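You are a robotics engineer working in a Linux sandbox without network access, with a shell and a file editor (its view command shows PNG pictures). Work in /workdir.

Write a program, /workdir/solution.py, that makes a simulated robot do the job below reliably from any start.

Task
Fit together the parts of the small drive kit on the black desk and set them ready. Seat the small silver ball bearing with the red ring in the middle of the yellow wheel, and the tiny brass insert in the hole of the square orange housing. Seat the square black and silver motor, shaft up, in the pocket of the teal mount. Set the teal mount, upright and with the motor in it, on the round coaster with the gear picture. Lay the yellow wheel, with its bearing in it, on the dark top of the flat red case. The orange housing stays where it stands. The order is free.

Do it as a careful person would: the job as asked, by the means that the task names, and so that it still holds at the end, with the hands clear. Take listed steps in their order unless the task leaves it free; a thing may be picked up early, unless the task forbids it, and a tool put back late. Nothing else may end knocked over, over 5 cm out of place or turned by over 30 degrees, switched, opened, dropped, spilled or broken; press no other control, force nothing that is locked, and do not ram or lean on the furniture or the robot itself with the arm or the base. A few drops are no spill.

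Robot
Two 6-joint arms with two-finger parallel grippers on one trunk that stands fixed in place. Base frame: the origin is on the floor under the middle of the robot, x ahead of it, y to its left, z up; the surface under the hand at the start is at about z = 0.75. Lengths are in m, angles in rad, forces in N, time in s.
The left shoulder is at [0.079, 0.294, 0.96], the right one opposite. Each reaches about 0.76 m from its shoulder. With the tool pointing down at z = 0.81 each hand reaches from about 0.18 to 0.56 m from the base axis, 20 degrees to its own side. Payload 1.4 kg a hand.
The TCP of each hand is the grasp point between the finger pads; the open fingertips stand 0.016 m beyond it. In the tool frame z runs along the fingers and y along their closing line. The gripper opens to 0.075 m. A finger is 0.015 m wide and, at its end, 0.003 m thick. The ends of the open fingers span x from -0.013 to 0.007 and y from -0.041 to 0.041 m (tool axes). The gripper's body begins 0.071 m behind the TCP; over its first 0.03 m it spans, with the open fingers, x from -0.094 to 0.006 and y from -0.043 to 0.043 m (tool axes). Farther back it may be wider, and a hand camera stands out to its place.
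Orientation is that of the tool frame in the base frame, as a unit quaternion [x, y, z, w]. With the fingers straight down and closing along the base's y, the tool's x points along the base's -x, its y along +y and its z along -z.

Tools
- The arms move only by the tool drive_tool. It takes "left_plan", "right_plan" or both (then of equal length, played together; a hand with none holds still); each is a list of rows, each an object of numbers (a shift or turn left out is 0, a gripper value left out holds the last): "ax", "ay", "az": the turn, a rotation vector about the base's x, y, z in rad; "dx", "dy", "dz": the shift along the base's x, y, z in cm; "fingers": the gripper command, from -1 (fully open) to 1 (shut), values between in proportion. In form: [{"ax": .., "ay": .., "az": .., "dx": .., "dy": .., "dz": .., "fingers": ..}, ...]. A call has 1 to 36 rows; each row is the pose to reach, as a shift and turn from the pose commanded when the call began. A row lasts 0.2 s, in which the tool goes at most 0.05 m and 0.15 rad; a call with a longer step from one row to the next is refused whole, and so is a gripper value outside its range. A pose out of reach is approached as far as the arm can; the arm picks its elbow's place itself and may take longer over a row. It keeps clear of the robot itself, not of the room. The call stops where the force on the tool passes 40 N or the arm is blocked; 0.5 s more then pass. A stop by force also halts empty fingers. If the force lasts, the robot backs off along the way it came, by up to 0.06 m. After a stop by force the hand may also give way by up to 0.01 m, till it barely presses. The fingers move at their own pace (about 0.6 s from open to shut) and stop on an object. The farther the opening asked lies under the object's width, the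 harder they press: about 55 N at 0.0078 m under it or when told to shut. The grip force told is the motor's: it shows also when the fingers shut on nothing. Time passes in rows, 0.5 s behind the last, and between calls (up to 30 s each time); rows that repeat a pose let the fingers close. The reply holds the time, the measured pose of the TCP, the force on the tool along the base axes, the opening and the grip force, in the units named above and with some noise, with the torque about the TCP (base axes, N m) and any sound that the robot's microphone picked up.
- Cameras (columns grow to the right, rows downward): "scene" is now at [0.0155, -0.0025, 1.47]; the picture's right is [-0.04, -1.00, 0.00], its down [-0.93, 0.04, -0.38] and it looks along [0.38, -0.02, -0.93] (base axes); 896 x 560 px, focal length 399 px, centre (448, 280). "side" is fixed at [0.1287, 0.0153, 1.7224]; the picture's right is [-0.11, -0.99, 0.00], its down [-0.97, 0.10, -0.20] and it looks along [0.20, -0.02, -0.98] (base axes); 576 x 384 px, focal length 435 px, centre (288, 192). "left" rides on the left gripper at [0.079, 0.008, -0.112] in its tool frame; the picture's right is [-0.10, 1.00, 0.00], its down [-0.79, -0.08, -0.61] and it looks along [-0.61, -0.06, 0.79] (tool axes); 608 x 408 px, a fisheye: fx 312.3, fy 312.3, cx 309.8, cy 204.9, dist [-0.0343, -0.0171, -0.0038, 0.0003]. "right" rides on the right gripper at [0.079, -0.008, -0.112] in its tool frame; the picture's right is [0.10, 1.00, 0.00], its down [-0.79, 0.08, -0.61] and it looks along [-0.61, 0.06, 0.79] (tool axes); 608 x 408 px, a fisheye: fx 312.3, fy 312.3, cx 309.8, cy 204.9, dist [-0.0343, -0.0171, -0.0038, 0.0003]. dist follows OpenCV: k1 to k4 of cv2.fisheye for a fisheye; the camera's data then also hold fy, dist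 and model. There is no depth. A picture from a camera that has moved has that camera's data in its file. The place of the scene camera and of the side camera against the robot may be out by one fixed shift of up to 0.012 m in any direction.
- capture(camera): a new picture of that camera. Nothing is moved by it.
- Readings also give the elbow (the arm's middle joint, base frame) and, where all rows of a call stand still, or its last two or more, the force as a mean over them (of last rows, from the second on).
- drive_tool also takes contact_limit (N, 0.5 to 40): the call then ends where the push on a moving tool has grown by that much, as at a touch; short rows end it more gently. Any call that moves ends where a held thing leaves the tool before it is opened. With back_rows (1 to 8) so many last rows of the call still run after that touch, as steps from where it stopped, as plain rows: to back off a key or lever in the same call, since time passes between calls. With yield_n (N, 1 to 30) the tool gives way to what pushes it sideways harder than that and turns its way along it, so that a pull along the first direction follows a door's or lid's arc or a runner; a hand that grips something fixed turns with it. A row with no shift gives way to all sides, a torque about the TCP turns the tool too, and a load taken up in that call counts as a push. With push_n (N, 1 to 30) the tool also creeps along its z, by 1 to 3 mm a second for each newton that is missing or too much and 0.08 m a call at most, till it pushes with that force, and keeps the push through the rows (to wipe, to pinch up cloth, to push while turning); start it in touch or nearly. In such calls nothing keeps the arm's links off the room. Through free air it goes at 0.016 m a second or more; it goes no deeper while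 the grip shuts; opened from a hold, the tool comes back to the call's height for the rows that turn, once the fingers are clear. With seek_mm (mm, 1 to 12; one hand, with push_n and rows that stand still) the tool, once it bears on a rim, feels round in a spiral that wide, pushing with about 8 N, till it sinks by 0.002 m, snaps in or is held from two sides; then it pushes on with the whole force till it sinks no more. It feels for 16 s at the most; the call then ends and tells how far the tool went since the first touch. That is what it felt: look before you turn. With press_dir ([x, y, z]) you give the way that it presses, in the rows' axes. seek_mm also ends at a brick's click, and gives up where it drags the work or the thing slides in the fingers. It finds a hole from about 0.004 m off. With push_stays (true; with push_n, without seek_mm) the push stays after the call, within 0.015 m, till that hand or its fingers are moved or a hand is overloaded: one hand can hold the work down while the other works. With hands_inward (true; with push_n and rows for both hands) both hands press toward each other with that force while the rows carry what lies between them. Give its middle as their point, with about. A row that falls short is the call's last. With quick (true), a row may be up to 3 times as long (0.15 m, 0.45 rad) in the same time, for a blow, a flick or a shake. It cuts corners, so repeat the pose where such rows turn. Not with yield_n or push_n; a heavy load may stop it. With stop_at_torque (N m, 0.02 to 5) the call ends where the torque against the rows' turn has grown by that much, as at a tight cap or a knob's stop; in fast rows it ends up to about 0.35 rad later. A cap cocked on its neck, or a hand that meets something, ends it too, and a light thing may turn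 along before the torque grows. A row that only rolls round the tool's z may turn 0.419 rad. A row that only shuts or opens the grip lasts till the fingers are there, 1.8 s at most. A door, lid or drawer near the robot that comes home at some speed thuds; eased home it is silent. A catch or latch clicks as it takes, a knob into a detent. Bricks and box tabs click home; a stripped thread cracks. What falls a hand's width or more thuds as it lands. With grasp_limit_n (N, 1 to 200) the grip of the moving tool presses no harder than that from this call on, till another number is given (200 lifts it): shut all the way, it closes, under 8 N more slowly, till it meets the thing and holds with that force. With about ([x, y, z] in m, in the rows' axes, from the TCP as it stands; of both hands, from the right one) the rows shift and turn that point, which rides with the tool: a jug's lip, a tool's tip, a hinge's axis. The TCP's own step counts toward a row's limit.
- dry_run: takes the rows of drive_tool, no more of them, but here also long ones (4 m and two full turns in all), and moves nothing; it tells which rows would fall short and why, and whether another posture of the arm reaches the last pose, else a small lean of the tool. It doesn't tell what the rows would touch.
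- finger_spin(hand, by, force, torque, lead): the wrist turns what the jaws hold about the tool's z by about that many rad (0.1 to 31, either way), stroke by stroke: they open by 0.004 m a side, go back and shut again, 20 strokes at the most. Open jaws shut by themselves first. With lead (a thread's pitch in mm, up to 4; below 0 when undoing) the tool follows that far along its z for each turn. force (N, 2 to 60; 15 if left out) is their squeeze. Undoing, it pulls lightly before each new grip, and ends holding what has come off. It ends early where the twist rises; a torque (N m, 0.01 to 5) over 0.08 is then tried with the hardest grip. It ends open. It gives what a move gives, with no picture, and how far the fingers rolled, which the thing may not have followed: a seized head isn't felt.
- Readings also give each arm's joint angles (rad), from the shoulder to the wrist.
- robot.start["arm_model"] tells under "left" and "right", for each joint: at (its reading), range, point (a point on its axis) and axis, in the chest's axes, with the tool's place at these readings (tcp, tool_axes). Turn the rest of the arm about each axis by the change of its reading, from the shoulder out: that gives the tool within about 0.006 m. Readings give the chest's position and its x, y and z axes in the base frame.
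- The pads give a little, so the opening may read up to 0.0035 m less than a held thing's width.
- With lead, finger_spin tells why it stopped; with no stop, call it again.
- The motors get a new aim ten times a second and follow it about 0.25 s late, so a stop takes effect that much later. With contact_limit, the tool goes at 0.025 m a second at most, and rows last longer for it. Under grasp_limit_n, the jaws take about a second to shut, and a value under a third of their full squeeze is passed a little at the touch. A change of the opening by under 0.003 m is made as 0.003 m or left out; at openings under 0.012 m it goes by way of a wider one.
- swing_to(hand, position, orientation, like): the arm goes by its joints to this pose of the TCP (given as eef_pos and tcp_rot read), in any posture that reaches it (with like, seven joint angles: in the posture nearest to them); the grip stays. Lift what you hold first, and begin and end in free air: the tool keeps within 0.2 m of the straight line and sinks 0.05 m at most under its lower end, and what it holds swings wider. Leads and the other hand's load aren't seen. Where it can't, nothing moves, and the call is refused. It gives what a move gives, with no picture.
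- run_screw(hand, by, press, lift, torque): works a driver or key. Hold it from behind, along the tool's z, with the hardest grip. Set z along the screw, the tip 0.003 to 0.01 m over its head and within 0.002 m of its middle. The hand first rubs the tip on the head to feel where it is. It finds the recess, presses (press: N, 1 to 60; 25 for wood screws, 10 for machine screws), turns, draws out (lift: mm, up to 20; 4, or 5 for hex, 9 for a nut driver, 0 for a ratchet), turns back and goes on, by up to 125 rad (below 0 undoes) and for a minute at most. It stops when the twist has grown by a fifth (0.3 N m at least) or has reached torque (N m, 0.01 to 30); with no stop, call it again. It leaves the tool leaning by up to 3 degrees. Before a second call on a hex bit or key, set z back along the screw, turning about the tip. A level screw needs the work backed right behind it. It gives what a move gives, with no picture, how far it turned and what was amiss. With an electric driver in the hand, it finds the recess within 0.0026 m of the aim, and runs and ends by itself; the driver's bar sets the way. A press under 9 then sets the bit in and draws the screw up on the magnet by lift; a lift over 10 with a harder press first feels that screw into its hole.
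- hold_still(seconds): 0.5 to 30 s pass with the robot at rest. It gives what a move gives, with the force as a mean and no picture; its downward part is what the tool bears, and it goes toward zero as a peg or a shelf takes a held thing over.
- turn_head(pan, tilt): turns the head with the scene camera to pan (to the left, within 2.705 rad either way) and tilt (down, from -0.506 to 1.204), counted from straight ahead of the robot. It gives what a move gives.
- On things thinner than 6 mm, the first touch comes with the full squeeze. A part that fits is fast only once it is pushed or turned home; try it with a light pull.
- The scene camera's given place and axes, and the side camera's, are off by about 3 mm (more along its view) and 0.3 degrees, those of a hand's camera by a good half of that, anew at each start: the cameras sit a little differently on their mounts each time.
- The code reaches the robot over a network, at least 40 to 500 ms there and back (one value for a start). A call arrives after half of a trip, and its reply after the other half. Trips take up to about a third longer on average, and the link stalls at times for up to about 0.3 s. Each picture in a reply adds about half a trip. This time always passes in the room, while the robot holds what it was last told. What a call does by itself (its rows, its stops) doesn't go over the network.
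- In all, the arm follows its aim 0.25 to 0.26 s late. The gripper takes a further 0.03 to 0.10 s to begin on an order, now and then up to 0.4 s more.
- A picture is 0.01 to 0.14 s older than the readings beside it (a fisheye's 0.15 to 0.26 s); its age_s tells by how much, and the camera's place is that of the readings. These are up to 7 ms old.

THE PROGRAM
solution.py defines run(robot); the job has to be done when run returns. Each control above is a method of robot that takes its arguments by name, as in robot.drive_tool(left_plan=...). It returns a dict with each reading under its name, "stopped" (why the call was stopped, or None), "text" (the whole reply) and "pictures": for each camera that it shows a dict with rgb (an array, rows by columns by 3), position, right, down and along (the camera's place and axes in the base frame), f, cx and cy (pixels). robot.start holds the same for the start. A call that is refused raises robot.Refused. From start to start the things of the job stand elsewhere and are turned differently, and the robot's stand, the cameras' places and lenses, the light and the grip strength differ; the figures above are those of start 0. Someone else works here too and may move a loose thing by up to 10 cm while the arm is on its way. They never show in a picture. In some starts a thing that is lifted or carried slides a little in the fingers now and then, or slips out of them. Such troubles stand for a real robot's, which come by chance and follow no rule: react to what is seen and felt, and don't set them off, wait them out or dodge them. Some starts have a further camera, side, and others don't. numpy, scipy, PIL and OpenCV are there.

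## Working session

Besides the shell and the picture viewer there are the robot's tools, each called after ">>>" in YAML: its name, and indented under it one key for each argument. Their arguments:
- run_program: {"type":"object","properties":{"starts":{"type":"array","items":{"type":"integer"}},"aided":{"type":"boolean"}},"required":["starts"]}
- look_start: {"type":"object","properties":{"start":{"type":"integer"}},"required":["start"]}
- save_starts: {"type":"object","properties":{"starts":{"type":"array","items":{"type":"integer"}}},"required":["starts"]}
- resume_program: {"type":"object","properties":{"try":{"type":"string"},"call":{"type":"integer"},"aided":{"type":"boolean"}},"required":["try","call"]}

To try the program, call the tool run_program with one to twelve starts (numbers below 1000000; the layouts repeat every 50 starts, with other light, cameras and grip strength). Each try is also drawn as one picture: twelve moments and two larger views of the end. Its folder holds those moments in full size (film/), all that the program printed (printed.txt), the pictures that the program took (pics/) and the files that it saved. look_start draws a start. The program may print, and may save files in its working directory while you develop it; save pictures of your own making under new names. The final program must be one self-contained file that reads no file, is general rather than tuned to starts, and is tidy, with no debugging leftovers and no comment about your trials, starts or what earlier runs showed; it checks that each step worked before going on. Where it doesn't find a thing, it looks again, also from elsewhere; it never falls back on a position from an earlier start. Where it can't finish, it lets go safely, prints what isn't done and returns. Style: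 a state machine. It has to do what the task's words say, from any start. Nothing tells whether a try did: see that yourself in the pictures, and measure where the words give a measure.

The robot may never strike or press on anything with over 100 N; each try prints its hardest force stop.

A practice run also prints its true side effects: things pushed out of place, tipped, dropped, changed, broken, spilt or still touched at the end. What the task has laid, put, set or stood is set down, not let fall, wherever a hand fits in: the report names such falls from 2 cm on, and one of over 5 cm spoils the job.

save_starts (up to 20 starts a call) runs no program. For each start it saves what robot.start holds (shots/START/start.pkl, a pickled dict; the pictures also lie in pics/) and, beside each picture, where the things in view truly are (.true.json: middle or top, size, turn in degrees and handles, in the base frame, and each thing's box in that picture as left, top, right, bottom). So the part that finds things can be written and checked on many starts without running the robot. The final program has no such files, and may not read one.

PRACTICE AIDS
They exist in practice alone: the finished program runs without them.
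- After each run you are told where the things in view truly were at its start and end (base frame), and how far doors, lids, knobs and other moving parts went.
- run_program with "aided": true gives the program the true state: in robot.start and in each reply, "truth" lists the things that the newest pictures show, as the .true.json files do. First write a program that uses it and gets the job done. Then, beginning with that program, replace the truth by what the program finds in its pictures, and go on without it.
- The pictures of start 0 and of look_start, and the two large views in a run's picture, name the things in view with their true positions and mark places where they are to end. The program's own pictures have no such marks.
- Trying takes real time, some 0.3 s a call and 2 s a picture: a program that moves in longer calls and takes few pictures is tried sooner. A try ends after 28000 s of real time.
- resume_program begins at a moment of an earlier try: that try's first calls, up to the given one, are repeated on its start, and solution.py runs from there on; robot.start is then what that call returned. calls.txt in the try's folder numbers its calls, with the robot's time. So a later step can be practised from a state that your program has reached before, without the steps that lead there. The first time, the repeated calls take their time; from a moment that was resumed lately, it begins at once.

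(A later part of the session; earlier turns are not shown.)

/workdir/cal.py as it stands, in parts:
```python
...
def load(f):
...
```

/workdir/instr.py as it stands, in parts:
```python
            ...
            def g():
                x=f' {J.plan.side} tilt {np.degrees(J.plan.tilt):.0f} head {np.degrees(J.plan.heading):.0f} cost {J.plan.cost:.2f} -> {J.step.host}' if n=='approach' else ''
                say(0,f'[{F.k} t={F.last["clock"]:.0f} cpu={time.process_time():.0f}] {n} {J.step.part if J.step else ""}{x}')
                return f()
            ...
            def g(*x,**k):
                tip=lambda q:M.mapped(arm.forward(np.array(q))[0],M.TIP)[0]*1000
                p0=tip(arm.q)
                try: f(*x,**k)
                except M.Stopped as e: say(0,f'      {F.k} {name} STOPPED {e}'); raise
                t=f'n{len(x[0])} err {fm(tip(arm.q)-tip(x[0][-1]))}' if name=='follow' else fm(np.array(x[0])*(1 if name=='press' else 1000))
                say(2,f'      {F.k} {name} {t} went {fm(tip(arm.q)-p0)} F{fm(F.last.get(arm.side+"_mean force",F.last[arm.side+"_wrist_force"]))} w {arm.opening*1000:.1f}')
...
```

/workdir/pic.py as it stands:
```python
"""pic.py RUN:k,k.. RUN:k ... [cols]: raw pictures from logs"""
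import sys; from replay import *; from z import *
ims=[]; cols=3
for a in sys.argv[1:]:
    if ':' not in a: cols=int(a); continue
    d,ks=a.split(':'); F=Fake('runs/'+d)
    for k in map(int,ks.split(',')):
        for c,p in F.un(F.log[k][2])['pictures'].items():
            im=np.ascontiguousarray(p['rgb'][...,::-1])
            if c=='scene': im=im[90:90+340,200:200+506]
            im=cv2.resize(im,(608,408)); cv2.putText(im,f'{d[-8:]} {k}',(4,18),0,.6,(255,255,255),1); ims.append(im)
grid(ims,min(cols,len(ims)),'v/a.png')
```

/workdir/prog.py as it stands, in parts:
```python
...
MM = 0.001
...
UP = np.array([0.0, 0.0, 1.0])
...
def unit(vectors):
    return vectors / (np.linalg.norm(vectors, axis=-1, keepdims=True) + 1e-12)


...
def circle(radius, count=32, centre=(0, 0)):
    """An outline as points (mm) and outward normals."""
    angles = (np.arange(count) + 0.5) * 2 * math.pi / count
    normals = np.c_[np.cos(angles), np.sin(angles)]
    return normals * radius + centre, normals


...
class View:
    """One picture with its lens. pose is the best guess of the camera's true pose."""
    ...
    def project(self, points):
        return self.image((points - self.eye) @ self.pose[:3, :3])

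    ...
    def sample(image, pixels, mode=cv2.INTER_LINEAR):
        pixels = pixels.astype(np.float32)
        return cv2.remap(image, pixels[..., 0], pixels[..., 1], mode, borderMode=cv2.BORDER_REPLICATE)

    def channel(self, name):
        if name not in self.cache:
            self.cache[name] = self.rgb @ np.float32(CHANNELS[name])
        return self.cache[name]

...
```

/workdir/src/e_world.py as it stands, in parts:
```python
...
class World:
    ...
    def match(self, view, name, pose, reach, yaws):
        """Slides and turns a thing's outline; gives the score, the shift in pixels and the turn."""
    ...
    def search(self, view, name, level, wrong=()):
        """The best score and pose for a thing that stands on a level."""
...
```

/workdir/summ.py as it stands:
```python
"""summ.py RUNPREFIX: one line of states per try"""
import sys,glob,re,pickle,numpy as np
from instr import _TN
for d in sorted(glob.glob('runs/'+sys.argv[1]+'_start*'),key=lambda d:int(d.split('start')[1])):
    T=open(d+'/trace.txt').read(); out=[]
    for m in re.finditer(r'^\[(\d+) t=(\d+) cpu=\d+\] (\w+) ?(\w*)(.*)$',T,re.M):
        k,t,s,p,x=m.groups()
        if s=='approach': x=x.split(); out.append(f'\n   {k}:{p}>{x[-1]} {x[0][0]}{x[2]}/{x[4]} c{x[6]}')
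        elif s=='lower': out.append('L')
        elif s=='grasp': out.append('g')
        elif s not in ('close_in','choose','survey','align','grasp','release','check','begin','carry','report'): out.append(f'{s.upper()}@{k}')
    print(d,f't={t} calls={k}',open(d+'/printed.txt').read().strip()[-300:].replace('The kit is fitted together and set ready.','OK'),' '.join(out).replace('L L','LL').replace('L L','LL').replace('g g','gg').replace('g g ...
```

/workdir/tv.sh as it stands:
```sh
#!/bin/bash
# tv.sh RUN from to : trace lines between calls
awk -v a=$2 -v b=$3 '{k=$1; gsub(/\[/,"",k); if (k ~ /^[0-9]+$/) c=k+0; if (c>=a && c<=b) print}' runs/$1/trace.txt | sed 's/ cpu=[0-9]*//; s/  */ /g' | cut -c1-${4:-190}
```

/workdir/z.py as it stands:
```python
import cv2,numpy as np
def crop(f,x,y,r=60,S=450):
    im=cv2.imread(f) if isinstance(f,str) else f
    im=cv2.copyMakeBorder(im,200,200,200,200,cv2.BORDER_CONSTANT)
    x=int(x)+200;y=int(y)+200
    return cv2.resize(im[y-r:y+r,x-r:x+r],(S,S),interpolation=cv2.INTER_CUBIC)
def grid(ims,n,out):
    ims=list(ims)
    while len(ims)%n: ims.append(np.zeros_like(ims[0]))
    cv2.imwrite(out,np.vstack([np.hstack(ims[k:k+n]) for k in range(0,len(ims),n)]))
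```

>>> run_program:
  starts: [39,18,14]
  aided: true

```text
start 39: the program ran to its end; ended at 389 s after 267 calls; force stops 0; side effects: loose motor is still touched; motor mount is still touched; picture: runs/025_start39/film.png
truly, at the start (base frame, m): ball bearing middle [0.44, 0.106, 0.753], turned -165.0 degrees; idler wheel middle [0.263, 0.154, 0.758], turned 9.0 degrees; threaded insert middle [0.507, 0.173, 0.754], turned -69.0 degrees; sensor housing middle [0.353, 0.128, 0.762], turned -27.0 degrees; stepper motor middle [0.318, -0.169, 0.78], turned 136.0 degrees; motor mount middle [0.308, -0.056, 0.762], turned -132.0 degrees; coaster middle [0.454, -0.07, 0.754], turned -25.0 degrees; memory card case middle [0.547, 0.101, 0.76], turned -177.0 degrees; mouse mat middle [0.432, 0.42, 0.751], turned -48.0 degrees; computer mouse middle [0.47, 0.46, 0.771], turned -40.0 degrees; marker pen middle [0.678, 0.077, 0.845], turned 0.0 degrees; moon lamp power button middle [0.638, -0.162, 0.806], slid to -0.0 (shut 0.0, open 0.002); moon lamp middle [0.685, -0.135, 0.893], turned -60.0 degrees; marker pen middle [0.678, 0.043, 0.835], turned 0.0 degrees; marker pen middle [0.712, 0.077, 0.85], turned 0.0 degrees; upright monitor power button middle [0.72, 0.208, 0.809], slid to -0.0 (shut 0.0, open 0.002)
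truly, at the end (base frame, m): ball bearing middle [0.44, 0.106, 0.753], turned -165.0 degrees; idler wheel middle [0.263, 0.154, 0.758], turned 9.0 degrees; sensor housing middle [0.353, 0.128, 0.762], turned -27.0 degrees; stepper motor middle [0.225, -0.433, 0.986], turned 90.0 degrees; motor mount middle [0.224, -0.44, 0.962], turned 180.0 degrees; coaster middle [0.46, -0.074, 0.754], turned -14.0 degrees; memory card case middle [0.547, 0.101, 0.76], turned -177.0 degrees; mouse mat middle [0.432, 0.42, 0.751], turned -48.0 degrees; computer mouse middle [0.47, 0.46, 0.771], turned -40.0 degrees; keyboard enter key middle [0.242, 0.708, 0.772], slid to -0.0 (shut 0.0, open 0.002); small printer print head middle [0.51, -0.505, 0.778], slid to 0.0 (shut -0.135, open 0.005); small printer arm middle [0.531, -0.51, 0.777], slid to -0.0003 (shut -0.112, open 0.08); keyboard escape key middle [0.268, 0.738, 0.772], slid to -0.0 (shut 0.0, open 0.002); wide monitor power button middle [0.597, 0.571, 0.924], slid to -0.0 (shut 0.0, open 0.002); keyboard middle [0.172, 0.76, 0.762], turned -41.0 degrees; round sign middle [0.45, -0.435, 0.626], turned -90.0 degrees
truly, parts that move: moon lamp power button slides from 0 (shut) to 2 (open) mm: -0 at the start, -0 to -0 on the way, -0 at the end; upright monitor power button slides from 0 (shut) to 2 (open) mm: -0 at the start, -0 to -0 on the way, -0 at the end; wide monitor power button slides from 0 (shut) to 2 (open) mm: -0 at the start, -0 to -0 on the way, -0 at the end; small printer print head slides from -135 (shut) to 5 (open) mm: 0 at the start, 0 to 0 on the way, 0 at the end; small printer arm slides from -112 (shut) to 80 (open) mm: -0.3 at the start, -0.3 to -0.3 on the way, -0.3 at the end; small printer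 bed slides from -10 (shut) to 120 (open) mm: -0 at the start, -0 to -0 on the way, -0 at the end; keyboard enter key slides from 0 (shut) to 2 (open) mm: -0 at the start, -0 to -0 on the way, -0 at the end; keyboard escape key slides from 0 (shut) to 2 (open) mm: -0 at the start, -0 to -0 on the way, -0 at the end
drop mount [-73.4   1.8  22.1]
drop mount [-63.2   4.2  22.6]
drop mount [-52.5   2.5  21.9]
drop mount [-45.6   3.   23.3]
Not done: the motor is not in the mount.
Not done: the mount is not on the coaster.

start 18: the program ran to its end; ended at 340 s after 202 calls; force stops 0; side effects: none; picture: runs/025_start18/film.png
truly, at the start (base frame, m): ball bearing middle [0.535, 0.143, 0.753], turned -76.0 degrees; idler wheel middle [0.449, 0.169, 0.758], turned -72.0 degrees; sensor housing middle [0.413, 0.083, 0.762], turned -121.0 degrees; stepper motor middle [0.484, -0.177, 0.78], turned -24.0 degrees; motor mount middle [0.395, -0.02, 0.762], turned 177.0 degrees; coaster middle [0.521, -0.027, 0.754], turned -109.0 degrees; memory card case middle [0.63, 0.12, 0.76], turned 0.0 degrees; mouse mat middle [0.532, 0.42, 0.751], turned -48.0 degrees
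truly, at the end (base frame, m): ball bearing middle [0.535, 0.143, 0.753], turned -76.0 degrees; idler wheel middle [0.449, 0.169, 0.758], turned -72.0 degrees; sensor housing middle [0.413, 0.083, 0.762], turned -121.0 degrees; stepper motor middle [0.526, -0.026, 0.793], turned 29.0 degrees; motor mount middle [0.528, -0.027, 0.77], turned -152.0 degrees; coaster middle [0.523, -0.027, 0.754], turned -108.0 degrees; memory card case middle [0.63, 0.12, 0.76], turned 0.0 degrees; mouse mat middle [0.532, 0.42, 0.751], turned -48.0 degrees; keyboard enter key middle [0.342, 0.708, 0.772], slid to -0.0 (shut 0.0, open 0.002); computer mouse middle [0.57, 0.46, 0.771], turned -40.0 degrees; keyboard escape key middle [0.368, 0.738, 0.772], slid to -0.0 (shut 0.0, open 0.002); keyboard middle [0.272, 0.76, 0.762], turned -41.0 degrees; keyboard space key middle [0.2, 0.769, 0.772], slid to -0.0 (shut 0.0, open 0.002); small printer print head middle [0.61, -0.505, 0.778], slid to 0.0 (shut -0.135, open 0.005); small printer arm middle [0.631, -0.51, 0.777], slid to -0.0003 (shut -0.112, open 0.08)
truly, parts that move: keyboard enter key slides from 0 (shut) to 2 (open) mm: -0 at the start, -0 to -0 on the way, -0 at the end; keyboard escape key slides from 0 (shut) to 2 (open) mm: -0 at the start, -0 to -0 on the way, -0 at the end; keyboard space key slides from 0 (shut) to 2 (open) mm: -0 at the start, -0 to -0 on the way, -0 at the end; small printer print head slides from -135 (shut) to 5 (open) mm: 0 at the start, 0 to 0 on the way, 0 at the end; small printer arm slides from -112 (shut) to 80 (open) mm: -0.3 at the start, -0.3 to -0.3 on the way, -0.3 at the end; small printer bed slides from -10 (shut) to 120 (open) mm: -0 at the start, -0 to -0 on the way, -0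 at the end; moon lamp power button slides from 0 (shut) to 2 (open) mm: -0 at the start, -0 to -0 on the way, -0 at the end
drop mount [-72.    4.5  24.6]
drop mount [-61.8   3.9  24.8]
drop mount [-52.3   2.8  26.5]
drop mount [-44.1   3.   26.4]
The kit is fitted together and set ready.

start 14: the program ran to its end; ended at 291 s after 203 calls; force stops 0; side effects: none; picture: runs/025_start14/film.png
truly, at the start (base frame, m): ball bearing middle [0.463, 0.175, 0.753], turned -147.0 degrees; idler wheel middle [0.333, 0.028, 0.758], turned -41.0 degrees; threaded insert middle [0.383, 0.12, 0.754], turned 54.0 degrees; sensor housing middle [0.316, 0.143, 0.762], turned -87.0 degrees; stepper motor middle [0.342, -0.172, 0.78], turned -84.0 degrees; motor mount middle [0.435, -0.073, 0.762], turned 23.0 degrees; coaster middle [0.55, -0.02, 0.754], turned 0.0 degrees; memory card case middle [0.594, 0.134, 0.76], turned 59.0 degrees; keyboard enter key middle [0.292, 0.708, 0.772], slid to -0.0 (shut 0.0, open 0.002); mouse mat middle [0.482, 0.42, 0.751], turned -48.0 degrees; computer mouse middle [0.52, 0.46, 0.771], turned -40.0 degrees; keyboard escape key middle [0.318, 0.738, 0.772], slid to -0.0 (shut 0.0, open 0.002); keyboard middle [0.222, 0.76, 0.762], turned -41.0 degrees; keyboard space key middle [0.15, 0.769, 0.772], slid to -0.0 (shut 0.0, open 0.002); wide monitor power button middle [0.647, 0.571, 0.924], slid to -0.0 (shut 0.0, open 0.002); moon lamp middle [0.735, -0.135, 0.893], turned -60.0 degrees
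truly, at the end (base frame, m): ball bearing middle [0.463, 0.175, 0.753], turned -147.0 degrees; idler wheel middle [0.333, 0.028, 0.758], turned -41.0 degrees; threaded insert middle [0.383, 0.12, 0.754], turned 54.0 degrees; sensor housing middle [0.316, 0.143, 0.762], turned -87.0 degrees; stepper motor middle [0.553, -0.018, 0.793], turned -60.0 degrees; motor mount middle [0.555, -0.017, 0.77], turned 30.0 degrees; coaster middle [0.553, -0.017, 0.754], turned 0.0 degrees; memory card case middle [0.594, 0.134, 0.76], turned 59.0 degrees; mouse mat middle [0.482, 0.42, 0.751], turned -48.0 degrees; computer mouse middle [0.52, 0.46, 0.771], turned -40.0 degrees; keyboard enter key middle [0.292, 0.708, 0.772], slid to -0.0 (shut 0.0, open 0.002); small printer print head middle [0.56, -0.505, 0.778], slid to 0.0 (shut -0.135, open 0.005); keyboard escape key middle [0.318, 0.738, 0.772], slid to -0.0 (shut 0.0, open 0.002); small printer arm middle [0.581, -0.51, 0.777], slid to -0.0003 (shut -0.112, open 0.08); keyboard middle [0.222, 0.76, 0.762], turned -41.0 degrees; keyboard space key middle [0.15, 0.769, 0.772], slid to -0.0 (shut 0.0, open 0.002)
truly, parts that move: keyboard enter key slides from 0 (shut) to 2 (open) mm: -0 at the start, -0 to -0 on the way, -0 at the end; keyboard escape key slides from 0 (shut) to 2 (open) mm: -0 at the start, -0 to -0 on the way, -0 at the end; keyboard space key slides from 0 (shut) to 2 (open) mm: -0 at the start, -0 to -0 on the way, -0 at the end; wide monitor power button slides from 0 (shut) to 2 (open) mm: -0 at the start, -0 to -0 on the way, -0 at the end; small printer print head slides from -135 (shut) to 5 (open) mm: 0 at the start, 0 to 0 on the way, 0 at the end; small printer arm slides from -112 (shut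) to 80 (open) mm: -0.3 at the start, -0.3 to -0.3 on the way, -0.3 at the end; small printer bed slides from -10 (shut) to 120 (open) mm: -0 at the start, -0 to -0 on the way, -0 at the end; moon lamp power button slides from 0 (shut) to 2 (open) mm: -0 at the start, -0 to -0 on the way, -0 at the end
drop mount [-68.9 -28.1  24.3]
drop mount [-55.8 -24.   25. ]
drop mount [-47.2 -22.3  26.9]
drop mount [-39.1 -15.9  26.8]
The kit is fitted together and set ready.
```

```bash
cd /workdir && python summ.py 025 | grep -v ^drop; grep -v ' nudge' runs/025_start39/trace.txt | tail -n 150 | cut -c1-150 | grep -v 'search mount 0.0' | awk '/approach mount/{n++} n>=1' | head -75
```

```text
runs/025_start14 t=291 calls=203 drop mount [-68.9 -28.1  24.3]
OK 
   4:motor>mount r0/5 c0.21 g L 
   41:mount>coaster r25/22 c0.69 g RECOVER@60 SEEK@60 
   75:mount>coaster r25/30 c0.69 g RECOVER@93 SEEK@93 
   105:mount>coaster r25/35 c0.69 g RECOVER@124 SEEK@124 
   138:mount>coaster r25/28 c0.70 g RECOVER@157 SEEK@157 
   169:mount>coaster r25/29 c0.75 g L
runs/025_start18 t=340 calls=202 drop mount [-72.    4.5  24.6]
OK 
   4:motor>mount r0/335 c0.25 g L 
   41:mount>coaster r20/-3 c0.63 g RECOVER@59 SEEK@59 
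   71:mount>coaster r20/30 c0.60 g RECOVER@89 SEEK@89 
   101:mount>coaster r20/30 c0.61 g RECOVER@119 SEEK@119 
   134:mount>coaster r20/30 c0.61 g RECOVER@152 SEEK@152 
   164:mount>coaster r20/30 c0.61 g L
runs/025_start39 t=389 calls=267 drop mount [-73.4   1.8  22.1]
Not done: the motor is not in the mount.
Not done: the mount is not on the coaster. 
   4:motor>mount r0/46 c0.21 g L 
   41:mount>coaster r0/48 c0.30 g RECOVER@59 SEEK@59 
   73:mount>coaster r0/329 c0.37 g RECOVER@91 SEEK@91 
   103:mount>coaster r0/328 c0.38 g RECOVER@121 SEEK@121 
   133:mount>coaster r0/316 c0.40 g RECOVER@156 SEEK@156 
   168:mount>coaster r0/316 c0.40 g L SEEK@205 LOOK_AROUND@214 LOOK_AROUND@241
```

```bash
cd /workdir && ./tv.sh 025_start39 156 212 150 | grep -v 'search mount 0.0'; export OMP_NUM_THREADS=1 OPENBLAS_NUM_THREADS=1; python pic.py 025_start39:170,178,181,199,202
```

```text
 156 right coa cas !MOT | p-h [-35.8 -29.2 23.7] lean [0.1 -0.1] yaw -44.4 in [2.6 -0.2 25.9] w 68.0 TRUE [-36.0 -37.6 7.5]
[156 t=220] recover mount
[156 t=220] seek mount
 157 grip [75.0] went [1.5 1.5 0.4] F[1.2 0.4 -0.5] w 74.9
 158 follow n6 err [1.9 1.0 -1.1] went [2.2 1.2 58.1] F[0.8 0.2 -1.4] w 74.9
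 159 grip [75.0] went [0.5 0.3 -0.1] F[1.5 0.2 1.1] w 74.9
 160 right coa cas bea
 search mount 0.65 [421.8 -74.9 756.9] true [408.0 -75.0 770.0]
 160 right coa mou mot cas bea | tip-p [1.3 12.0 84.3] fs [0.7 1.1 -0.9]
[160 t=224] survey mount
 161 follow n22 err [1.9 2.5 2.4] went [-179.6 -330.2 135.7] F[3.1 -0.9 0.6] w 74.9
 162 scene coa mou mot whe hou cas bea ins
[162 t=230] choose mount
[162 t=230] check motor
 163 follow n14 err [-1.5 1.6 0.6] went [201.3 323.1 -137.8] F[-5.5 -3.4 -0.6] w 74.9
 164 right coa mou mot cas bea ins | p-h [-2.0 -1.1 5.2] lean [-9.6 0.3] yaw 0.0 tip-p [31.0 3.6 81.9] TRUE [-5.0 0.0 12.0]
 165 follow n16 err [1.3 0.1 0.1] went [2.1 30.5 -1.2] F[-1.2 -1.2 -0.7] w 74.9
 166 right coa mou mot whe hou cas bea ins | p-h [-2.2 2.4 5.6] lean [-3.0 8.1] yaw 0.0 tip-p [42.3 -18.5 80.4] TRUE [-1.8 4.7 12.0]
[166 t=239] survey motor
 167 follow n15 err [1.4 -0.1 -0.4] went [-204.5 -356.8 136.0] F[3.2 -1.2 2.0] w 74.9
 168 scene coa mou mot whe hou cas bea ins
[168 t=244] choose motor
[168 t=244] approach mount right tilt 0 head 316 cost 0.40 -> coaster
 169 follow n22 err [-0.8 -0.1 -0.3] went [158.4 325.5 -128.0] F[-3.0 -2.6 0.6] w 74.9
 170 right coa mou mot cas bea | tip-p [-9.6 -8.7 91.6] fs [0.7 1.1 -0.9]
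 171 grip [75.0] went [0.1 -0.3 0.0] F[-0.2 -0.5 -0.6] w 74.9
 172 follow n5 err [0.3 -0.2 0.7] went [5.1 -0.3 -37.1] F[-1.1 0.9 1.8] w 74.9
 173 right coa mou mot cas bea | tip-p [-7.1 -4.8 55.1] fs [0.7 1.1 -0.9]
 174 follow n4 err [-1.4 -2.1 -2.2] went [2.3 -3.6 -25.9] F[1.3 1.3 0.6] w 74.9
 175 follow n3 err [-1.8 0.6 -0.6] went [0.1 3.5 2.5] F[-0.1 0.3 0.1] w 74.9
 176 right coa mou mot cas | tip-p [-3.1 -4.0 31.8] fs [0.7 1.1 -0.9]
[176 t=256] close_in mount
 177 follow n4 err [-0.3 0.0 1.6] went [3.3 0.6 -21.9] F[-1.6 -0.2 2.4] w 74.9
 178 right coa mou mot cas | tip-p [-2.2 -0.7 10.3] fs [0.7 1.1 -0.9]
[178 t=258] grasp mount
 179 grip [0.0] went [-0.9 -0.9 -0.6] F[-0.8 -0.6 -0.2] w 55.1
 180 right coa cas mou mot | p-h [-34.8 -37.2 6.8] lean [-6.1 -5.1] yaw -43.1 in [0.7 -0.0 25.8] w 55.1 TRUE [-37.2 -37.8 7.5]
 181 follow n5 err [-0.8 -1.1 -2.3] went [-0.7 -1.0 11.9] F[-0.2 0.1 -5.5] w 55.1
[181 t=262] carry mount
 182 right coa cas mou mot | p-h [-34.1 -38.7 18.6] lean [-6.2 -4.7] yaw -43.1 in [0.8 -0.1 25.6] w 55.1 TRUE [-36.6 -40.0 19.5]
 183 scene whe hou cas bea ins
 184 follow n8 err [3.1 3.5 16.0] went [53.7 8.2 21.4] F[-1.0 -0.4 2.8] w 41.4
[184 t=265] align mount
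 185 right coa cas !MOT | p-h [-1.9 0.4 37.2] lean [0.4 -1.3] yaw -44.5 in [0.8 -0.1 25.6] w 41.4 TRUE [-5.7 -4.2 8.5]
 186 follow n4 err [-0.2 3.1 22.8] went [0.7 1.6 -0.1] F[-6.2 -1.8 6.0] w 41.4
 187 right coa cas !MOT | p-h [-2.1 1.3 37.1] lean [0.4 -1.2] yaw -44.8 in [0.8 -0.1 25.6] w 41.4 TRUE [-5.7 -2.8 8.5]
 188 follow n4 err [-0.6 3.4 23.3] went [-0.3 1.1 -0.3] F[-7.1 -3.5 10.1] w 41.4
 189 right coa cas !MOT | p-h [-2.9 1.8 36.8] lean [0.6 -1.1] yaw -45.0 in [0.8 -0.1 25.6] w 41.4 TRUE [-6.4 -2.1 8.5]
 190 follow n4 err [-0.3 3.7 22.7] went [0.3 0.6 -0.2] F[-6.7 -4.1 11.8] w 41.4
 191 right coa cas !MOT | p-h [-3.3 2.3 36.7] lean [0.9 -1.1] yaw 45.0 in [0.8 -0.1 25.6] w 41.4 TRUE [-7.8 -2.2 8.5]
 192 follow n4 err [-0.3 4.4 22.2] went [0.1 0.6 -0.3] F[-2.3 -2.1 15.1] w 41.4
[192 t=272] lower mount
 193 follow n14 err [0.2 5.5 28.2] went [0.4 1.1 -0.1] F[-6.6 -4.0 19.2] w 41.4
[193 t=276] release mount
 194 nudge [-0.0 -0.0 -6.0] went [-0.1 0.0 -0.1] F[-5.5 -3.1 21.6] w 41.4
 195 nudge [-0.0 -0.0 -6.0] went [-0.1 0.2 -0.2] F[-1.9 -2.6 24.7] w 41.4
 196 nudge [-0.0 -0.0 -6.0] went [0.1 0.3 0.0] F[-6.9 -5.2 25.5] w 41.4
 197 grip [68.0] went [6.0 1.3 -18.6] F[7.0 1.8 11.4] w 68.4
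 198 follow n5 err [0.7 -0.2 -20.2] went [0.8 -0.1 -0.1] F[3.7 1.1 8.5] w 68.4
[198 t=283] check mount
 199 right coa !MOT cas | p-h [-1.3 9.8 8.0] lean [0.0 0.0] yaw 44.9 tip-p [0.4 0.2 19.4] TRUE [-9.2 -5.0 7.5]
 200 follow n7 err [-3.4 -11.4 -56.0] went [-3.1 -11.3 9.6] F[1.1 0.6 -4.3] w 68.4
 201 follow n12 err [-7.1 -6.6 -34.8] went [30.4 -24.5 16.4] F[5.8 2.9 -4.1] w 74.9
 202 right !MOT cas ins | p-h [6.0 7.8 8.0] lean [0.0 0.0] yaw 44.9 tip-p [27.2 -34.5 49.9] TRUE [25.2 -43.9 36.5]
 203 follow n5 err [-4.5 -2.5 -21.9] went [-4.3 -2.4 13.0] F[0.3 -0.8 -5.3] w 74.9
 204 follow n8 err [-3.7 -4.0 -11.4] went [7.7 61.4 9.8] F[-6.9 -3.9 -4.0] w 74.9
 205 right !MOT cas bea ins | p-h [6.0 7.8 8.0] lean [0.0 0.0] yaw 44.9 tip-p [27.1 25.5 71.3] TRUE [24.9 16.1 57.5]
[205 t=293] seek mount
 206 grip [75.0] went [0.4 -1.4 -3.0] F[3.2 2.4 -1.3] w 74.9
 207 follow n4 err [-2.2 -1.6 -9.9] went [-2.2 -1.6 6.3] F[0.6 -0.8 -4.9] w 74.9
 208 grip [75.0] went [0.7 -0.1 -2.7] F[-1.5 -0.7 -3.0] w 74.9
 209 right coa cas bea ins
 search mount 0.10 [534.0 -64.0 755.7] true [484.0 -61.0 821.0]
 search mount 0.17 [517.5 -52.4 757.9] true [484.0 -61.0 821.0]
 210 follow n3 err [-0.3 -1.0 -5.0] went [-0.3 -1.0 8.8] F[0.0 -0.2 -5.0] w 74.9
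 211 follow n11 err [-4.4 1.3 -3.3] went [2.0 -45.4 1.7] F[6.5 2.5 -3.9] w 74.9
 212 right coa hou cas bea ins
 search mount 0.39 [528.8 -102.3 756.3] true [500.0 -108.0 832.0]
 search mount 0.33 [525.9 -97.6 756.7] true [500.0 -108.0 832.0]
[212 t=302] survey mount
```

View /workdir/v/a.png

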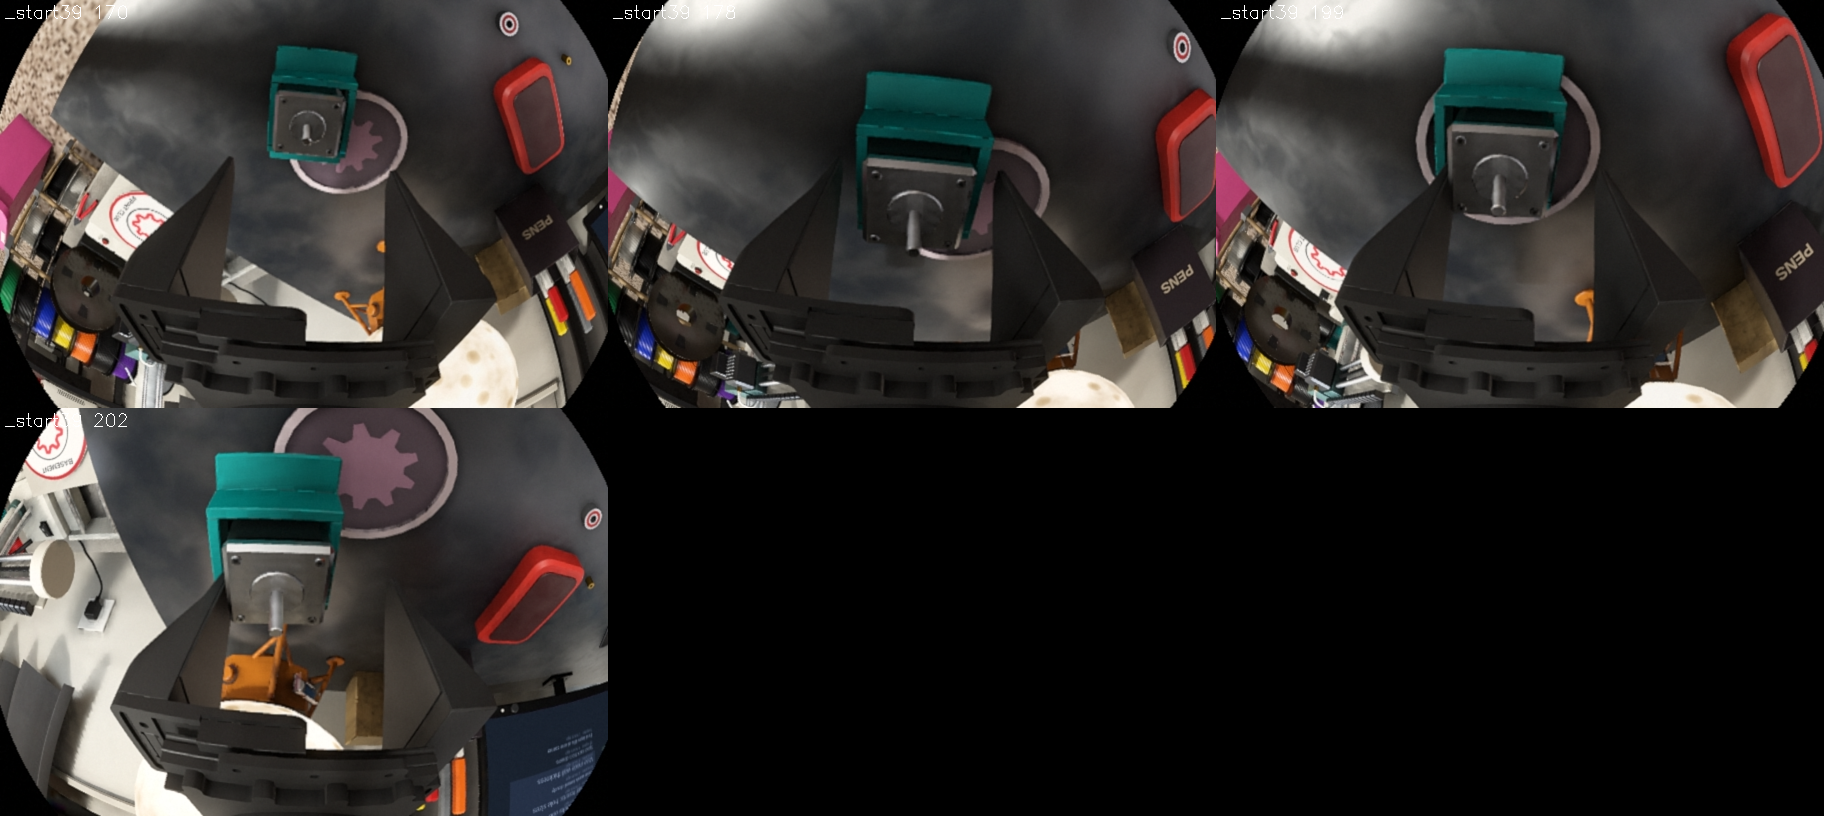

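```bash
cd /workdir && cat > q11.py <<'E'
import glob,re,sys,numpy as np,collections
Er=collections.defaultdict(list); Rel=collections.defaultdict(list); dW=[]
for d in sorted(glob.glob('runs/'+sys.argv[1]+'_start*/trace.txt')):
    if d[5:8] in('020','021','022','024') or d<'runs/016' or '025_start39' in d: continue
    w0=None
    for l in open(d):
        m=re.match(r'\[\d+ t=\d+.*?\] (\w+) ?(\w*)',l)
        if m: st,part=m[1],m[2]
        m=re.search(r'(\d+) follow n\d+ err \[(.*?)\]',l)
        if m: Er[st].append((round(np.linalg.norm(np.array(m[2].split(),float)),1),d[5:-10]+':'+m[1]))
        m=re.search(r' (follow|nudge|grip) .* w ([\d.]+)',l)
        if m:
            if m[1]!='grip' and st in('carry','align','lower','release','grasp') and w0: dW.append((round(w0-float(m[2]),1),d[5:-10],part,st))
            w0=float(m[2])
        m=re.search(r'grip \[.*?\] went \[(.*?)\]',l)
        if m and st=='release' and d>'runs/023': Rel[part].append(np.array(m[1].split(),float))
for s,v in Er.items(): print(s,len(v),sorted(v)[-3:])
print(sorted(dW)[-5:])
for p,v in Rel.items(): print(p,np.array(v).T.tolist())
E
python q11.py '0[12]?'
```

```text
begin 88 [(np.float64(3.6), '019_start29:3'), (np.float64(3.7), '017_start16:3'), (np.float64(3.8), '019_start36:2')]
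approach 890 [(np.float64(11.0), '017_start23:8'), (np.float64(11.4), '019_start38:51'), (np.float64(27.2), '023_start83:20')]
grasp 225 [(np.float64(8.0), '025_start14:87'), (np.float64(8.4), '025_start14:181'), (np.float64(8.4), '025_start18:176')]
carry 467 [(np.float64(5.8), '019_start38:101'), (np.float64(6.0), '018_start18:28'), (np.float64(7.1), '023_start39:185')]
align 480 [(np.float64(6.0), '017_start23:167'), (np.float64(6.1), '017_start22:141'), (np.float64(7.0), '017_start15:338')]
lower 338 [(np.float64(5.0), '017_start15:174'), (np.float64(5.3), '017_start18:181'), (np.float64(6.7), '017_start22:70')]
release 214 [(np.float64(8.5), '019_start28:145'), (np.float64(8.9), '017_start19:148'), (np.float64(10.2), '018_start26:152')]
check 456 [(np.float64(10.5), '017_start19:151'), (np.float64(10.5), '019_start37:212'), (np.float64(11.7), '018_start15:198')]
survey 259 [(np.float64(5.4), '023_start87:223'), (np.float64(6.3), '016_start11:187'), (np.float64(6.6), '019_start32:221')]
seek 32 [(np.float64(5.0), '019_start33:33'), (np.float64(5.0), '023_start83:11'), (np.float64(6.3), '017_start21:48')]
look_around 40 [(np.float64(2.7), '017_start15:209'), (np.float64(2.7), '017_start15:302'), (np.float64(3.5), '017_start15:368')]
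close_in 309 [(np.float64(5.9), '018_start26:12'), (np.float64(7.0), '019_start38:18'), (np.float64(10.8), '019_start33:82')]
[(0.1, '019_start35', 'motor', 'carry'), (0.3, '017_start14', 'mount', 'carry'), (0.3, '017_start16', 'wheel', 'carry'), (0.3, '018_start26', 'bearing', 'lower'), (0.3, '023_start83', 'insert', 'carry')]
insert [[0.6, -0.4, 0.5, 0.4, 0.1, 1.0], [-0.2, 0.7, 0.3, -0.4, -0.8, -0.5], [0.6, 0.0, 0.3, 0.3, 0.0, 0.5]]
bearing [[-0.4, -1.6, -0.7, 1.2, 0.6, 0.5], [0.1, -0.4, -1.4, 0.1, 0.3, 0.1], [0.7, 0.7, 1.0, 0.1, 0.2, 0.4]]
motor [[-0.5, -1.1, -1.0, -0.9, 0.3, -1.5, -0.0, -1.5], [-0.2, -0.3, -0.8, -0.6, -0.3, -0.8, -0.8, -0.9], [0.5, 0.1, -1.2, 0.4, 0.3, 0.9, -0.4, 0.6]]
wheel [[0.2, 0.2, 0.1, -0.4, -0.1, -0.6], [0.2, 1.0, 0.3, -0.0, 0.9, 0.7], [0.4, -0.3, 1.0, -0.3, -0.2, -0.9]]
mount [[-0.6, -0.2, 1.5, 1.1, -1.5, -0.2, 1.7, -1.0, -0.2], [0.4, -0.3, 0.1, -0.5, -1.3, 0.3, 1.2, 0.2, -0.7], [1.3, 0.7, 1.0, -0.4, -0.1, 0.5, 1.3, -0.7, -0.9]]
```

```bash
cd /workdir && ./tv.sh 023_start83 3 30 170 | grep -v 'search mount 0.0'; ./tv.sh 017_start19 146 153 150
```

```text
 3 follow n14 err [-1.6 -0.8 1.3] went [-53.7 -281.8 -6.2] F[3.3 -0.8 1.6] w 75.1
 4 scene 
 search coaster 0.94 [420.0 -27.9 750.0] true [412.0 -29.0 754.0]
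 search mount 0.81 [351.8 -149.1 750.0] true [345.0 -149.0 762.0]
 search wheel 0.91 [292.0 158.2 750.0] true [286.0 154.0 758.0]
 search housing 0.89 [273.6 76.2 750.0] true [267.0 74.0 762.0]
 search case 0.86 [510.5 135.1 750.0] true [502.0 131.0 760.0]
 search motor 0.90 [456.0 -139.9 750.0] true [448.0 -139.0 780.0]
 search bearing 0.85 [410.0 122.0 750.0] true [402.0 119.0 753.0]
 search insert 0.81 [555.2 44.0 750.0]
 4 scene coa mou whe hou cas mot bea ins
 4 left coa mou whe hou cas mot bea
 4 right coa mou whe hou cas mot bea
[4 t=8] choose 
[4 t=8] approach insert right tilt 38 head 15 cost 1.20 -> housing
 5 follow n16 err [1.2 -2.5 0.3] went [304.4 461.7 -118.3] F[-3.8 -4.1 -0.3] w 75.1
 6 right cas ins | tip-p [3.8 -4.8 92.7] fs [-2.3 -0.8 1.2]
 7 grip [29.0] went [1.3 -0.3 0.7] F[1.4 1.1 0.6] w 29.6
 8 follow n6 err [-0.3 -0.3 -0.3] went [-3.2 4.6 -51.2] F[-0.1 -0.4 1.6] w 29.6
 9 right cas !INS | tip-p [4.1 -1.4 42.4] fs [-2.3 -0.8 1.2]
[9 t=20] seek insert
 10 grip [29.6] went [0.8 -0.3 0.2] F[-3.6 -3.2 0.3] w 29.6
 11 follow n6 err [-0.3 0.5 -5.0] went [-0.5 0.3 44.8] F[-0.3 -0.8 -2.3] w 29.6
 12 grip [75.0] went [0.2 -0.3 -0.4] F[2.4 2.0 0.2] w 74.8
 13 right cas
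 search insert 0.79 [579.8 -27.8 750.0] true [573.0 -30.0 754.0]
 13 right cas ins | tip-p [-3.6 76.1 86.3] fs [-2.2 -0.7 1.0]
[13 t=25] survey insert
 14 follow n3 err [0.2 0.2 -0.3] went [0.2 0.2 6.0] F[-1.4 -1.0 -2.6] w 74.8
 15 follow n16 err [1.1 0.0 1.5] went [-302.0 -464.7 119.5] F[3.2 -0.1 2.9] w 74.8
 16 scene coa mou whe hou cas mot bea ins
[16 t=32] choose insert
[16 t=32] approach insert right tilt 38 head 0 cost 0.86 -> housing
 17 follow n15 err [-0.1 1.4 0.4] went [329.1 394.4 -116.4] F[-5.7 -4.2 -0.8] w 74.8
 18 right cas ins | tip-p [3.4 3.0 97.0] fs [-2.2 -0.7 1.0]
 19 grip [29.0] went [0.5 -0.1 0.9] F[-4.0 -3.1 -1.5] w 29.6
 20 follow n6 err [12.4 5.0 23.7] went [11.9 2.2 -31.7] F[-0.9 0.0 4.0] w 29.3
 21 follow n5 err [-6.1 -1.4 -7.9] went [-20.1 -8.1 -33.2] F[-2.7 -0.6 0.6] w 29.6
 22 follow n4 err [-2.7 -1.0 -5.8] went [5.0 1.7 3.6] F[-1.4 -0.4 1.8] w 29.6
 23 follow n3 err [0.2 0.0 -3.3] went [4.0 1.6 4.1] F[6.8 4.2 -0.9] w 29.6
 24 right cas ins | tip-p [2.9 1.6 40.4] fs [-2.2 -0.7 1.0]
 25 follow n4 err [-1.6 -0.1 1.1] went [-1.2 -1.6 -19.9] F[0.8 0.1 2.1] w 29.6
 26 right cas ins | tip-p [1.2 0.1 21.8] fs [-2.2 -0.7 1.0]
[26 t=48] close_in insert
 27 follow n4 err [-1.9 -0.1 -1.3] went [0.2 -0.2 -16.2] F[-4.6 -1.8 1.3] w 29.6
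 28 follow n3 err [0.4 0.9 -0.2] went [3.1 1.0 1.6] F[-3.5 -2.3 1.9] w 29.6
 29 right cas ins | tip-p [4.1 0.5 7.1] fs [-2.2 -0.7 1.0]
[29 t=51] grasp insert
 30 grip [0.0] went [-0.5 1.5 0.5] F[-1.0 -0.9 0.8] w 7.8
 146 nudge [-0.0 -0.0 -3.7] went [1.9 -0.7 -0.0] F[-0.3 -0.6 3.4] w 42.6
 147 grip [56.0] went [-1.5 1.1 -4.5] F[-6.2 2.4 2.1] w 55.6
 148 follow n5 err [-1.7 1.8 -8.6] went [-1.9 1.9 11.4] F[0.8 -0.3 -2.8] w 55.6
[148 t=207] check wheel
 149 left coa cas whe | p-h [6.8 -0.1 20.0] lean [2.5 -1.0] tip-p [-2.5 3.0 13.7] TRUE [5.1 0.2 20.0]
 150 follow n6 err [-0.8 0.4 -5.4] went [-1.2 0.6 53.4] F[-0.5 0.3 -2.5] w 55.6
 151 follow n19 err [1.5 -0.3 10.4] went [-119.6 23.6 10.1] F[-3.9 1.8 -0.2] w 74.8
 152 left coa cas whe bea | p-h [0.6 -5.3 20.5] lean [-0.6 -2.6] tip-p [-17.1 119.1 85.4] TRUE [0.9 -5.0 20.0]
[152 t=214] survey wheel
 153 follow n26 err [0.5 -0.2 -0.5] went [-273.8 330.9 102.9] F[3.8 0.9 1.5] w 74.8
```

```bash
cd /workdir && export OMP_NUM_THREADS=1 OPENBLAS_NUM_THREADS=1
cat > l1.py <<'E'
import glob,pickle,cv2,numpy as np,json
out=[]
for d in sorted(glob.glob('runs/0[12][0-9]_start*')):
    if d<'runs/016' or d[5:8] in('020','021','022','024','025'): continue
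    L=pickle.load(open(d+'/log.pkl','rb')); T={}
    for m,kw,o in L:
        for t in o.get('truth',[]): T.setdefault(t['name'],t)
    p=next(o['pictures']['scene'] for m,kw,o in L[1:] if m=='capture' and 'scene' in o['pictures'])
    out.append((d,p,T))
pickle.dump(out,open('v/lamp.pkl','wb')); print(len(out))
for n in ('moon lamp','pen cup','marker pen','upright monitor','wide monitor','mouse mat','desk'):
    for d,p,T in out:
        if n in T and 'mouse mat' in T: print(n,np.round(np.array(T[n]['centre'])-[*T['mouse mat']['centre'][:2],0],3),T[n]['size']); break
print(set(k for _,_,T in out for k in T))
ims=[cv2.resize(cv2.imdecode(p['rgb'],1)[...,::-1][0:300,330:730],None,fx=.9,fy=.9) for d,p,T in out[::3][:15]]
from z import grid; grid(ims,5,'v/a.png')
E
timeout 500 python l1.py
```

```text
42
moon lamp [ 0.253 -0.555  0.893] [0.216, 0.216, 0.286]
pen cup [ 0.263 -0.36   0.802] [0.075, 0.075, 0.105]
marker pen [ 0.246 -0.343  0.845] [0.013, 0.013, 0.185]
mouse mat [0.    0.    0.751] [0.33, 0.27, 0.003]
{'pen cup', 'keyboard space key', 'small printer stop button', 'marker pen', 'wide monitor power button', 'ball bearing', 'upright monitor power button', 'desk speaker', 'idler wheel', 'keyboard enter key', 'small printer print head', 'zip case', 'small printer start button', 'coaster', 'sensor housing', 'wooden block', 'computer mouse', 'sensor screen', 'keyboard shift key', 'grey file', 'mouse mat', 'threaded insert', 'keyboard escape key', 'stepper motor', 'motor mount', 'small printer bed', 'small printer arm', 'memory card case', 'moon lamp', 'round sign', 'keyboard', 'moon lamp power button', 'printed sign', 'blue file'}
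```

View /workdir/v/a.png

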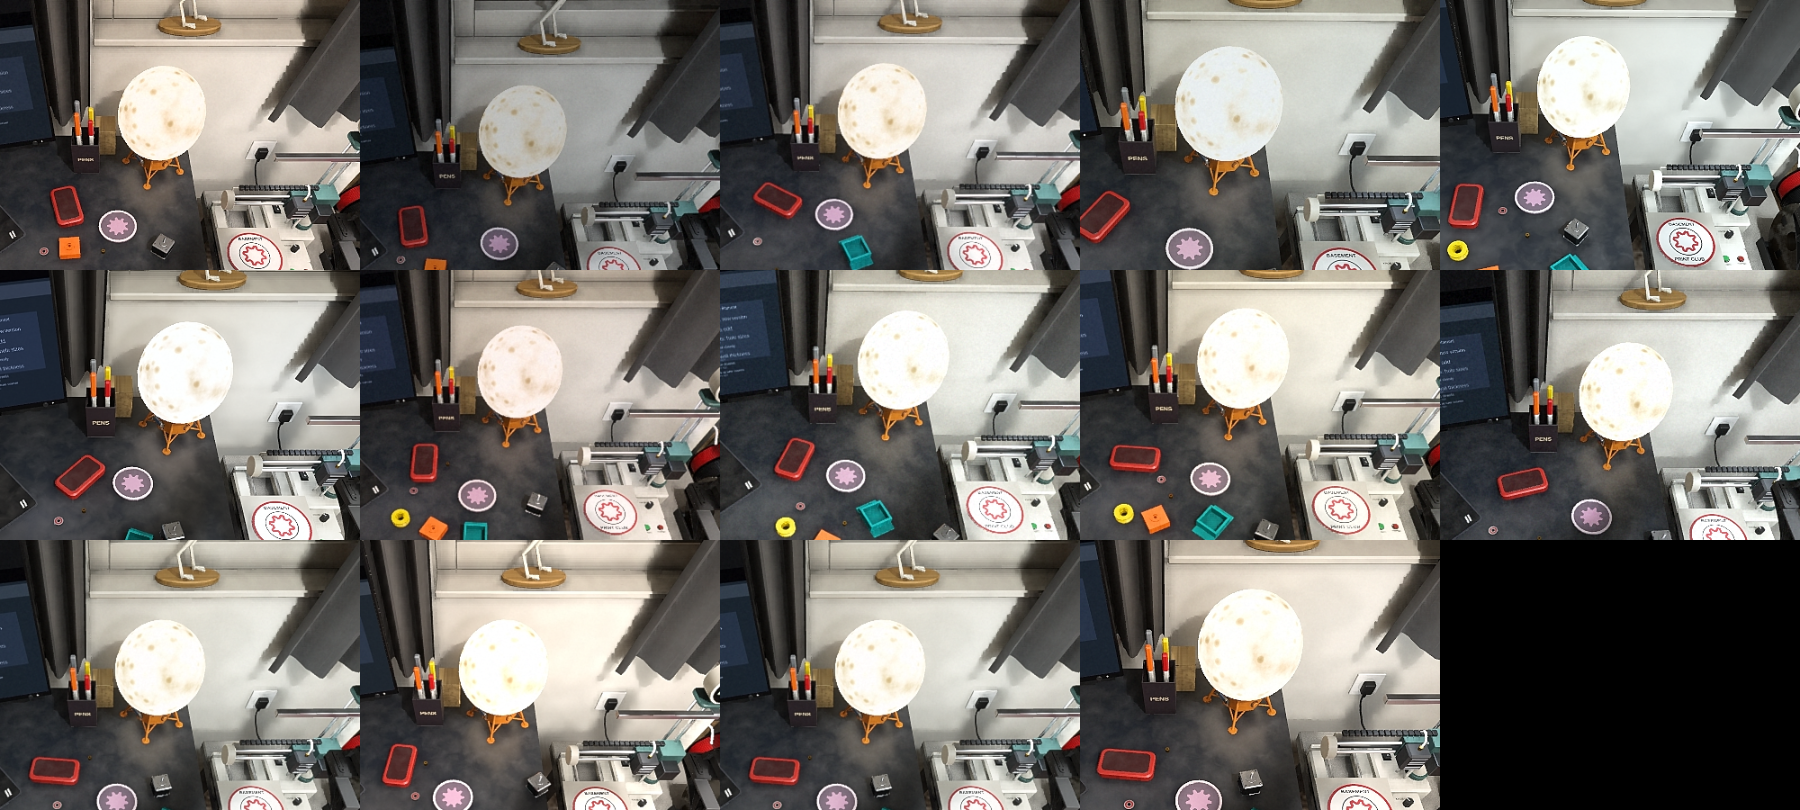

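```bash
cd /workdir && export OMP_NUM_THREADS=1 OPENBLAS_NUM_THREADS=1 && cat > l2.py <<'E'
import pickle,cv2,numpy as np,time
from prog import *
np.set_printoptions(precision=1,suppress=True,linewidth=200)
D=pickle.load(open('v/lamp.pkl','rb'))
def globe(view,R,Z,xs,ys):
    grid=np.stack(np.meshgrid(xs,ys,Z),-1).reshape(-1,3)
    sight=unit(grid-view.eye); across=unit(np.cross(sight,UP))
    ring=circle(1,32)[1]@np.stack([across,np.cross(sight,across)],1)
    inner,outer=(view.sample(view.channel('grey'),view.project(grid[:,None]+(R+k*MM)*ring)) for k in(-5,5))
    score=np.tanh((inner-outer)/15).mean(1)
    return score,grid
res=[]
for d,p,T in D:
    v=View('scene',dict(p,rgb=cv2.imdecode(p['rgb'],1)))
    t=np.array([*T['mouse mat']['centre'][:2]])+[.253,-.555]
    best=max((globe(v,R,1.036-R,t[0]+np.arange(-.03,.03,.002),t[1]+np.arange(-.03,.03,.002))[0].max(),R) for R in np.arange(.085,.115,.002))
    t0=time.time(); s,g=globe(v,.1,.936,np.arange(.5,1,.004),np.arange(-.45,.2,.004)); k=s.argmax()
    far=np.linalg.norm(g-g[k],axis=1)>.03
    res.append((best[1]*1000,s[k]*100,s[far].max()*100,*(g[k,:2]-t)*1000,time.time()-t0))
res=np.array(res); print(res.mean(0),res.std(0),res.min(0),res.max(0),sep='\n')
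for n in ('wooden block','upright monitor power button','desk speaker','zip case','grey file','moon lamp power button','sensor screen'):
    for d,p,T in D:
        if n in T: print(n,np.round((np.array(T[n]['centre'])-[*(np.array(T['mouse mat']['centre'][:2])+[.253,-.555]),0])*1000),T[n]['size'],T[n].get('turn')); break
for n in ('coaster','memory card case','threaded insert','ball bearing','stepper motor'):
    a=np.array([np.array(T[n]['centre'][:2])-T['mouse mat']['centre'][:2]-[.253,-.555] for d,p,T in D if n in T])*1000; print(n,a.min(0),a.max(0))
E
timeout 500 python l2.py
```

```text
[111.2  53.9  48.7  21.6   9.2   0.1]
[ 2.   3.1  3.8 84.5 62.4  0. ]
[ 107.    48.    39.9 -109.  -317.     0.1]
[113.   63.9  56.2 231.   95.    0.1]
wooden block [ 85. 140. 792.] [0.07, 0.06, 0.085] NoneTraceback (most recent call last):
  File "/workdir/l2.py", line 23, in <module>
    if n in T: print(n,np.round((np.array(T[n]['centre'])-[*(np.array(T['mouse mat']['centre'][:2])+[.253,-.555]),0])*1000),T[n]['size'],T[n].get('turn')); break
                                                                                                                            ~~~~^^^^^^^^
KeyError: 'size'
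```

```bash
cd /workdir && export OMP_NUM_THREADS=1 OPENBLAS_NUM_THREADS=1 && sed -i "s/globe(v,.1,.936,/globe(v,.11,.928,/; s/,T\[n\]\['size'\],T\[n\].get('turn'))/,T[n].get('size'))/" l2.py && sed -i "s/T\[n\]\['centre'\])-\[/T[n].get('centre',T[n].get('top')))-[/" l2.py && timeout 500 python l2.py
```

```text
[111.2  93.7  49.5   8.1  -1.    0.1]
[2.  8.7 4.8 6.2 4.2 0. ]
[107.   58.7  40.8  -3.   -9.    0.1]
[113.   99.3  59.5  23.    7.    0.1]
wooden block [ 85. 140. 792.] [0.07, 0.06, 0.085]
upright monitor power button [ 35. 343. 809.] None
desk speaker [-69. 770. 801.] [0.157, 0.105, 0.102]
zip case [-335.  140.  431.] [0.2, 0.16, 0.062]
grey file [-50.  -5. 530.] [0.1, 0.045, 0.26]
moon lamp power button [-47. -27. 806.] None
sensor screen [-250.  970.  790.] [0.2, 0.035, 0.08]
coaster [-273.   14.] [-185.  134.]
memory card case [-215.  236.] [-138.  287.]
threaded insert [-356.  130.] [-139.  322.]
ball bearing [-360.  142.] [-164.  323.]
stepper motor [-425.  -92.] [-211.  119.]
```

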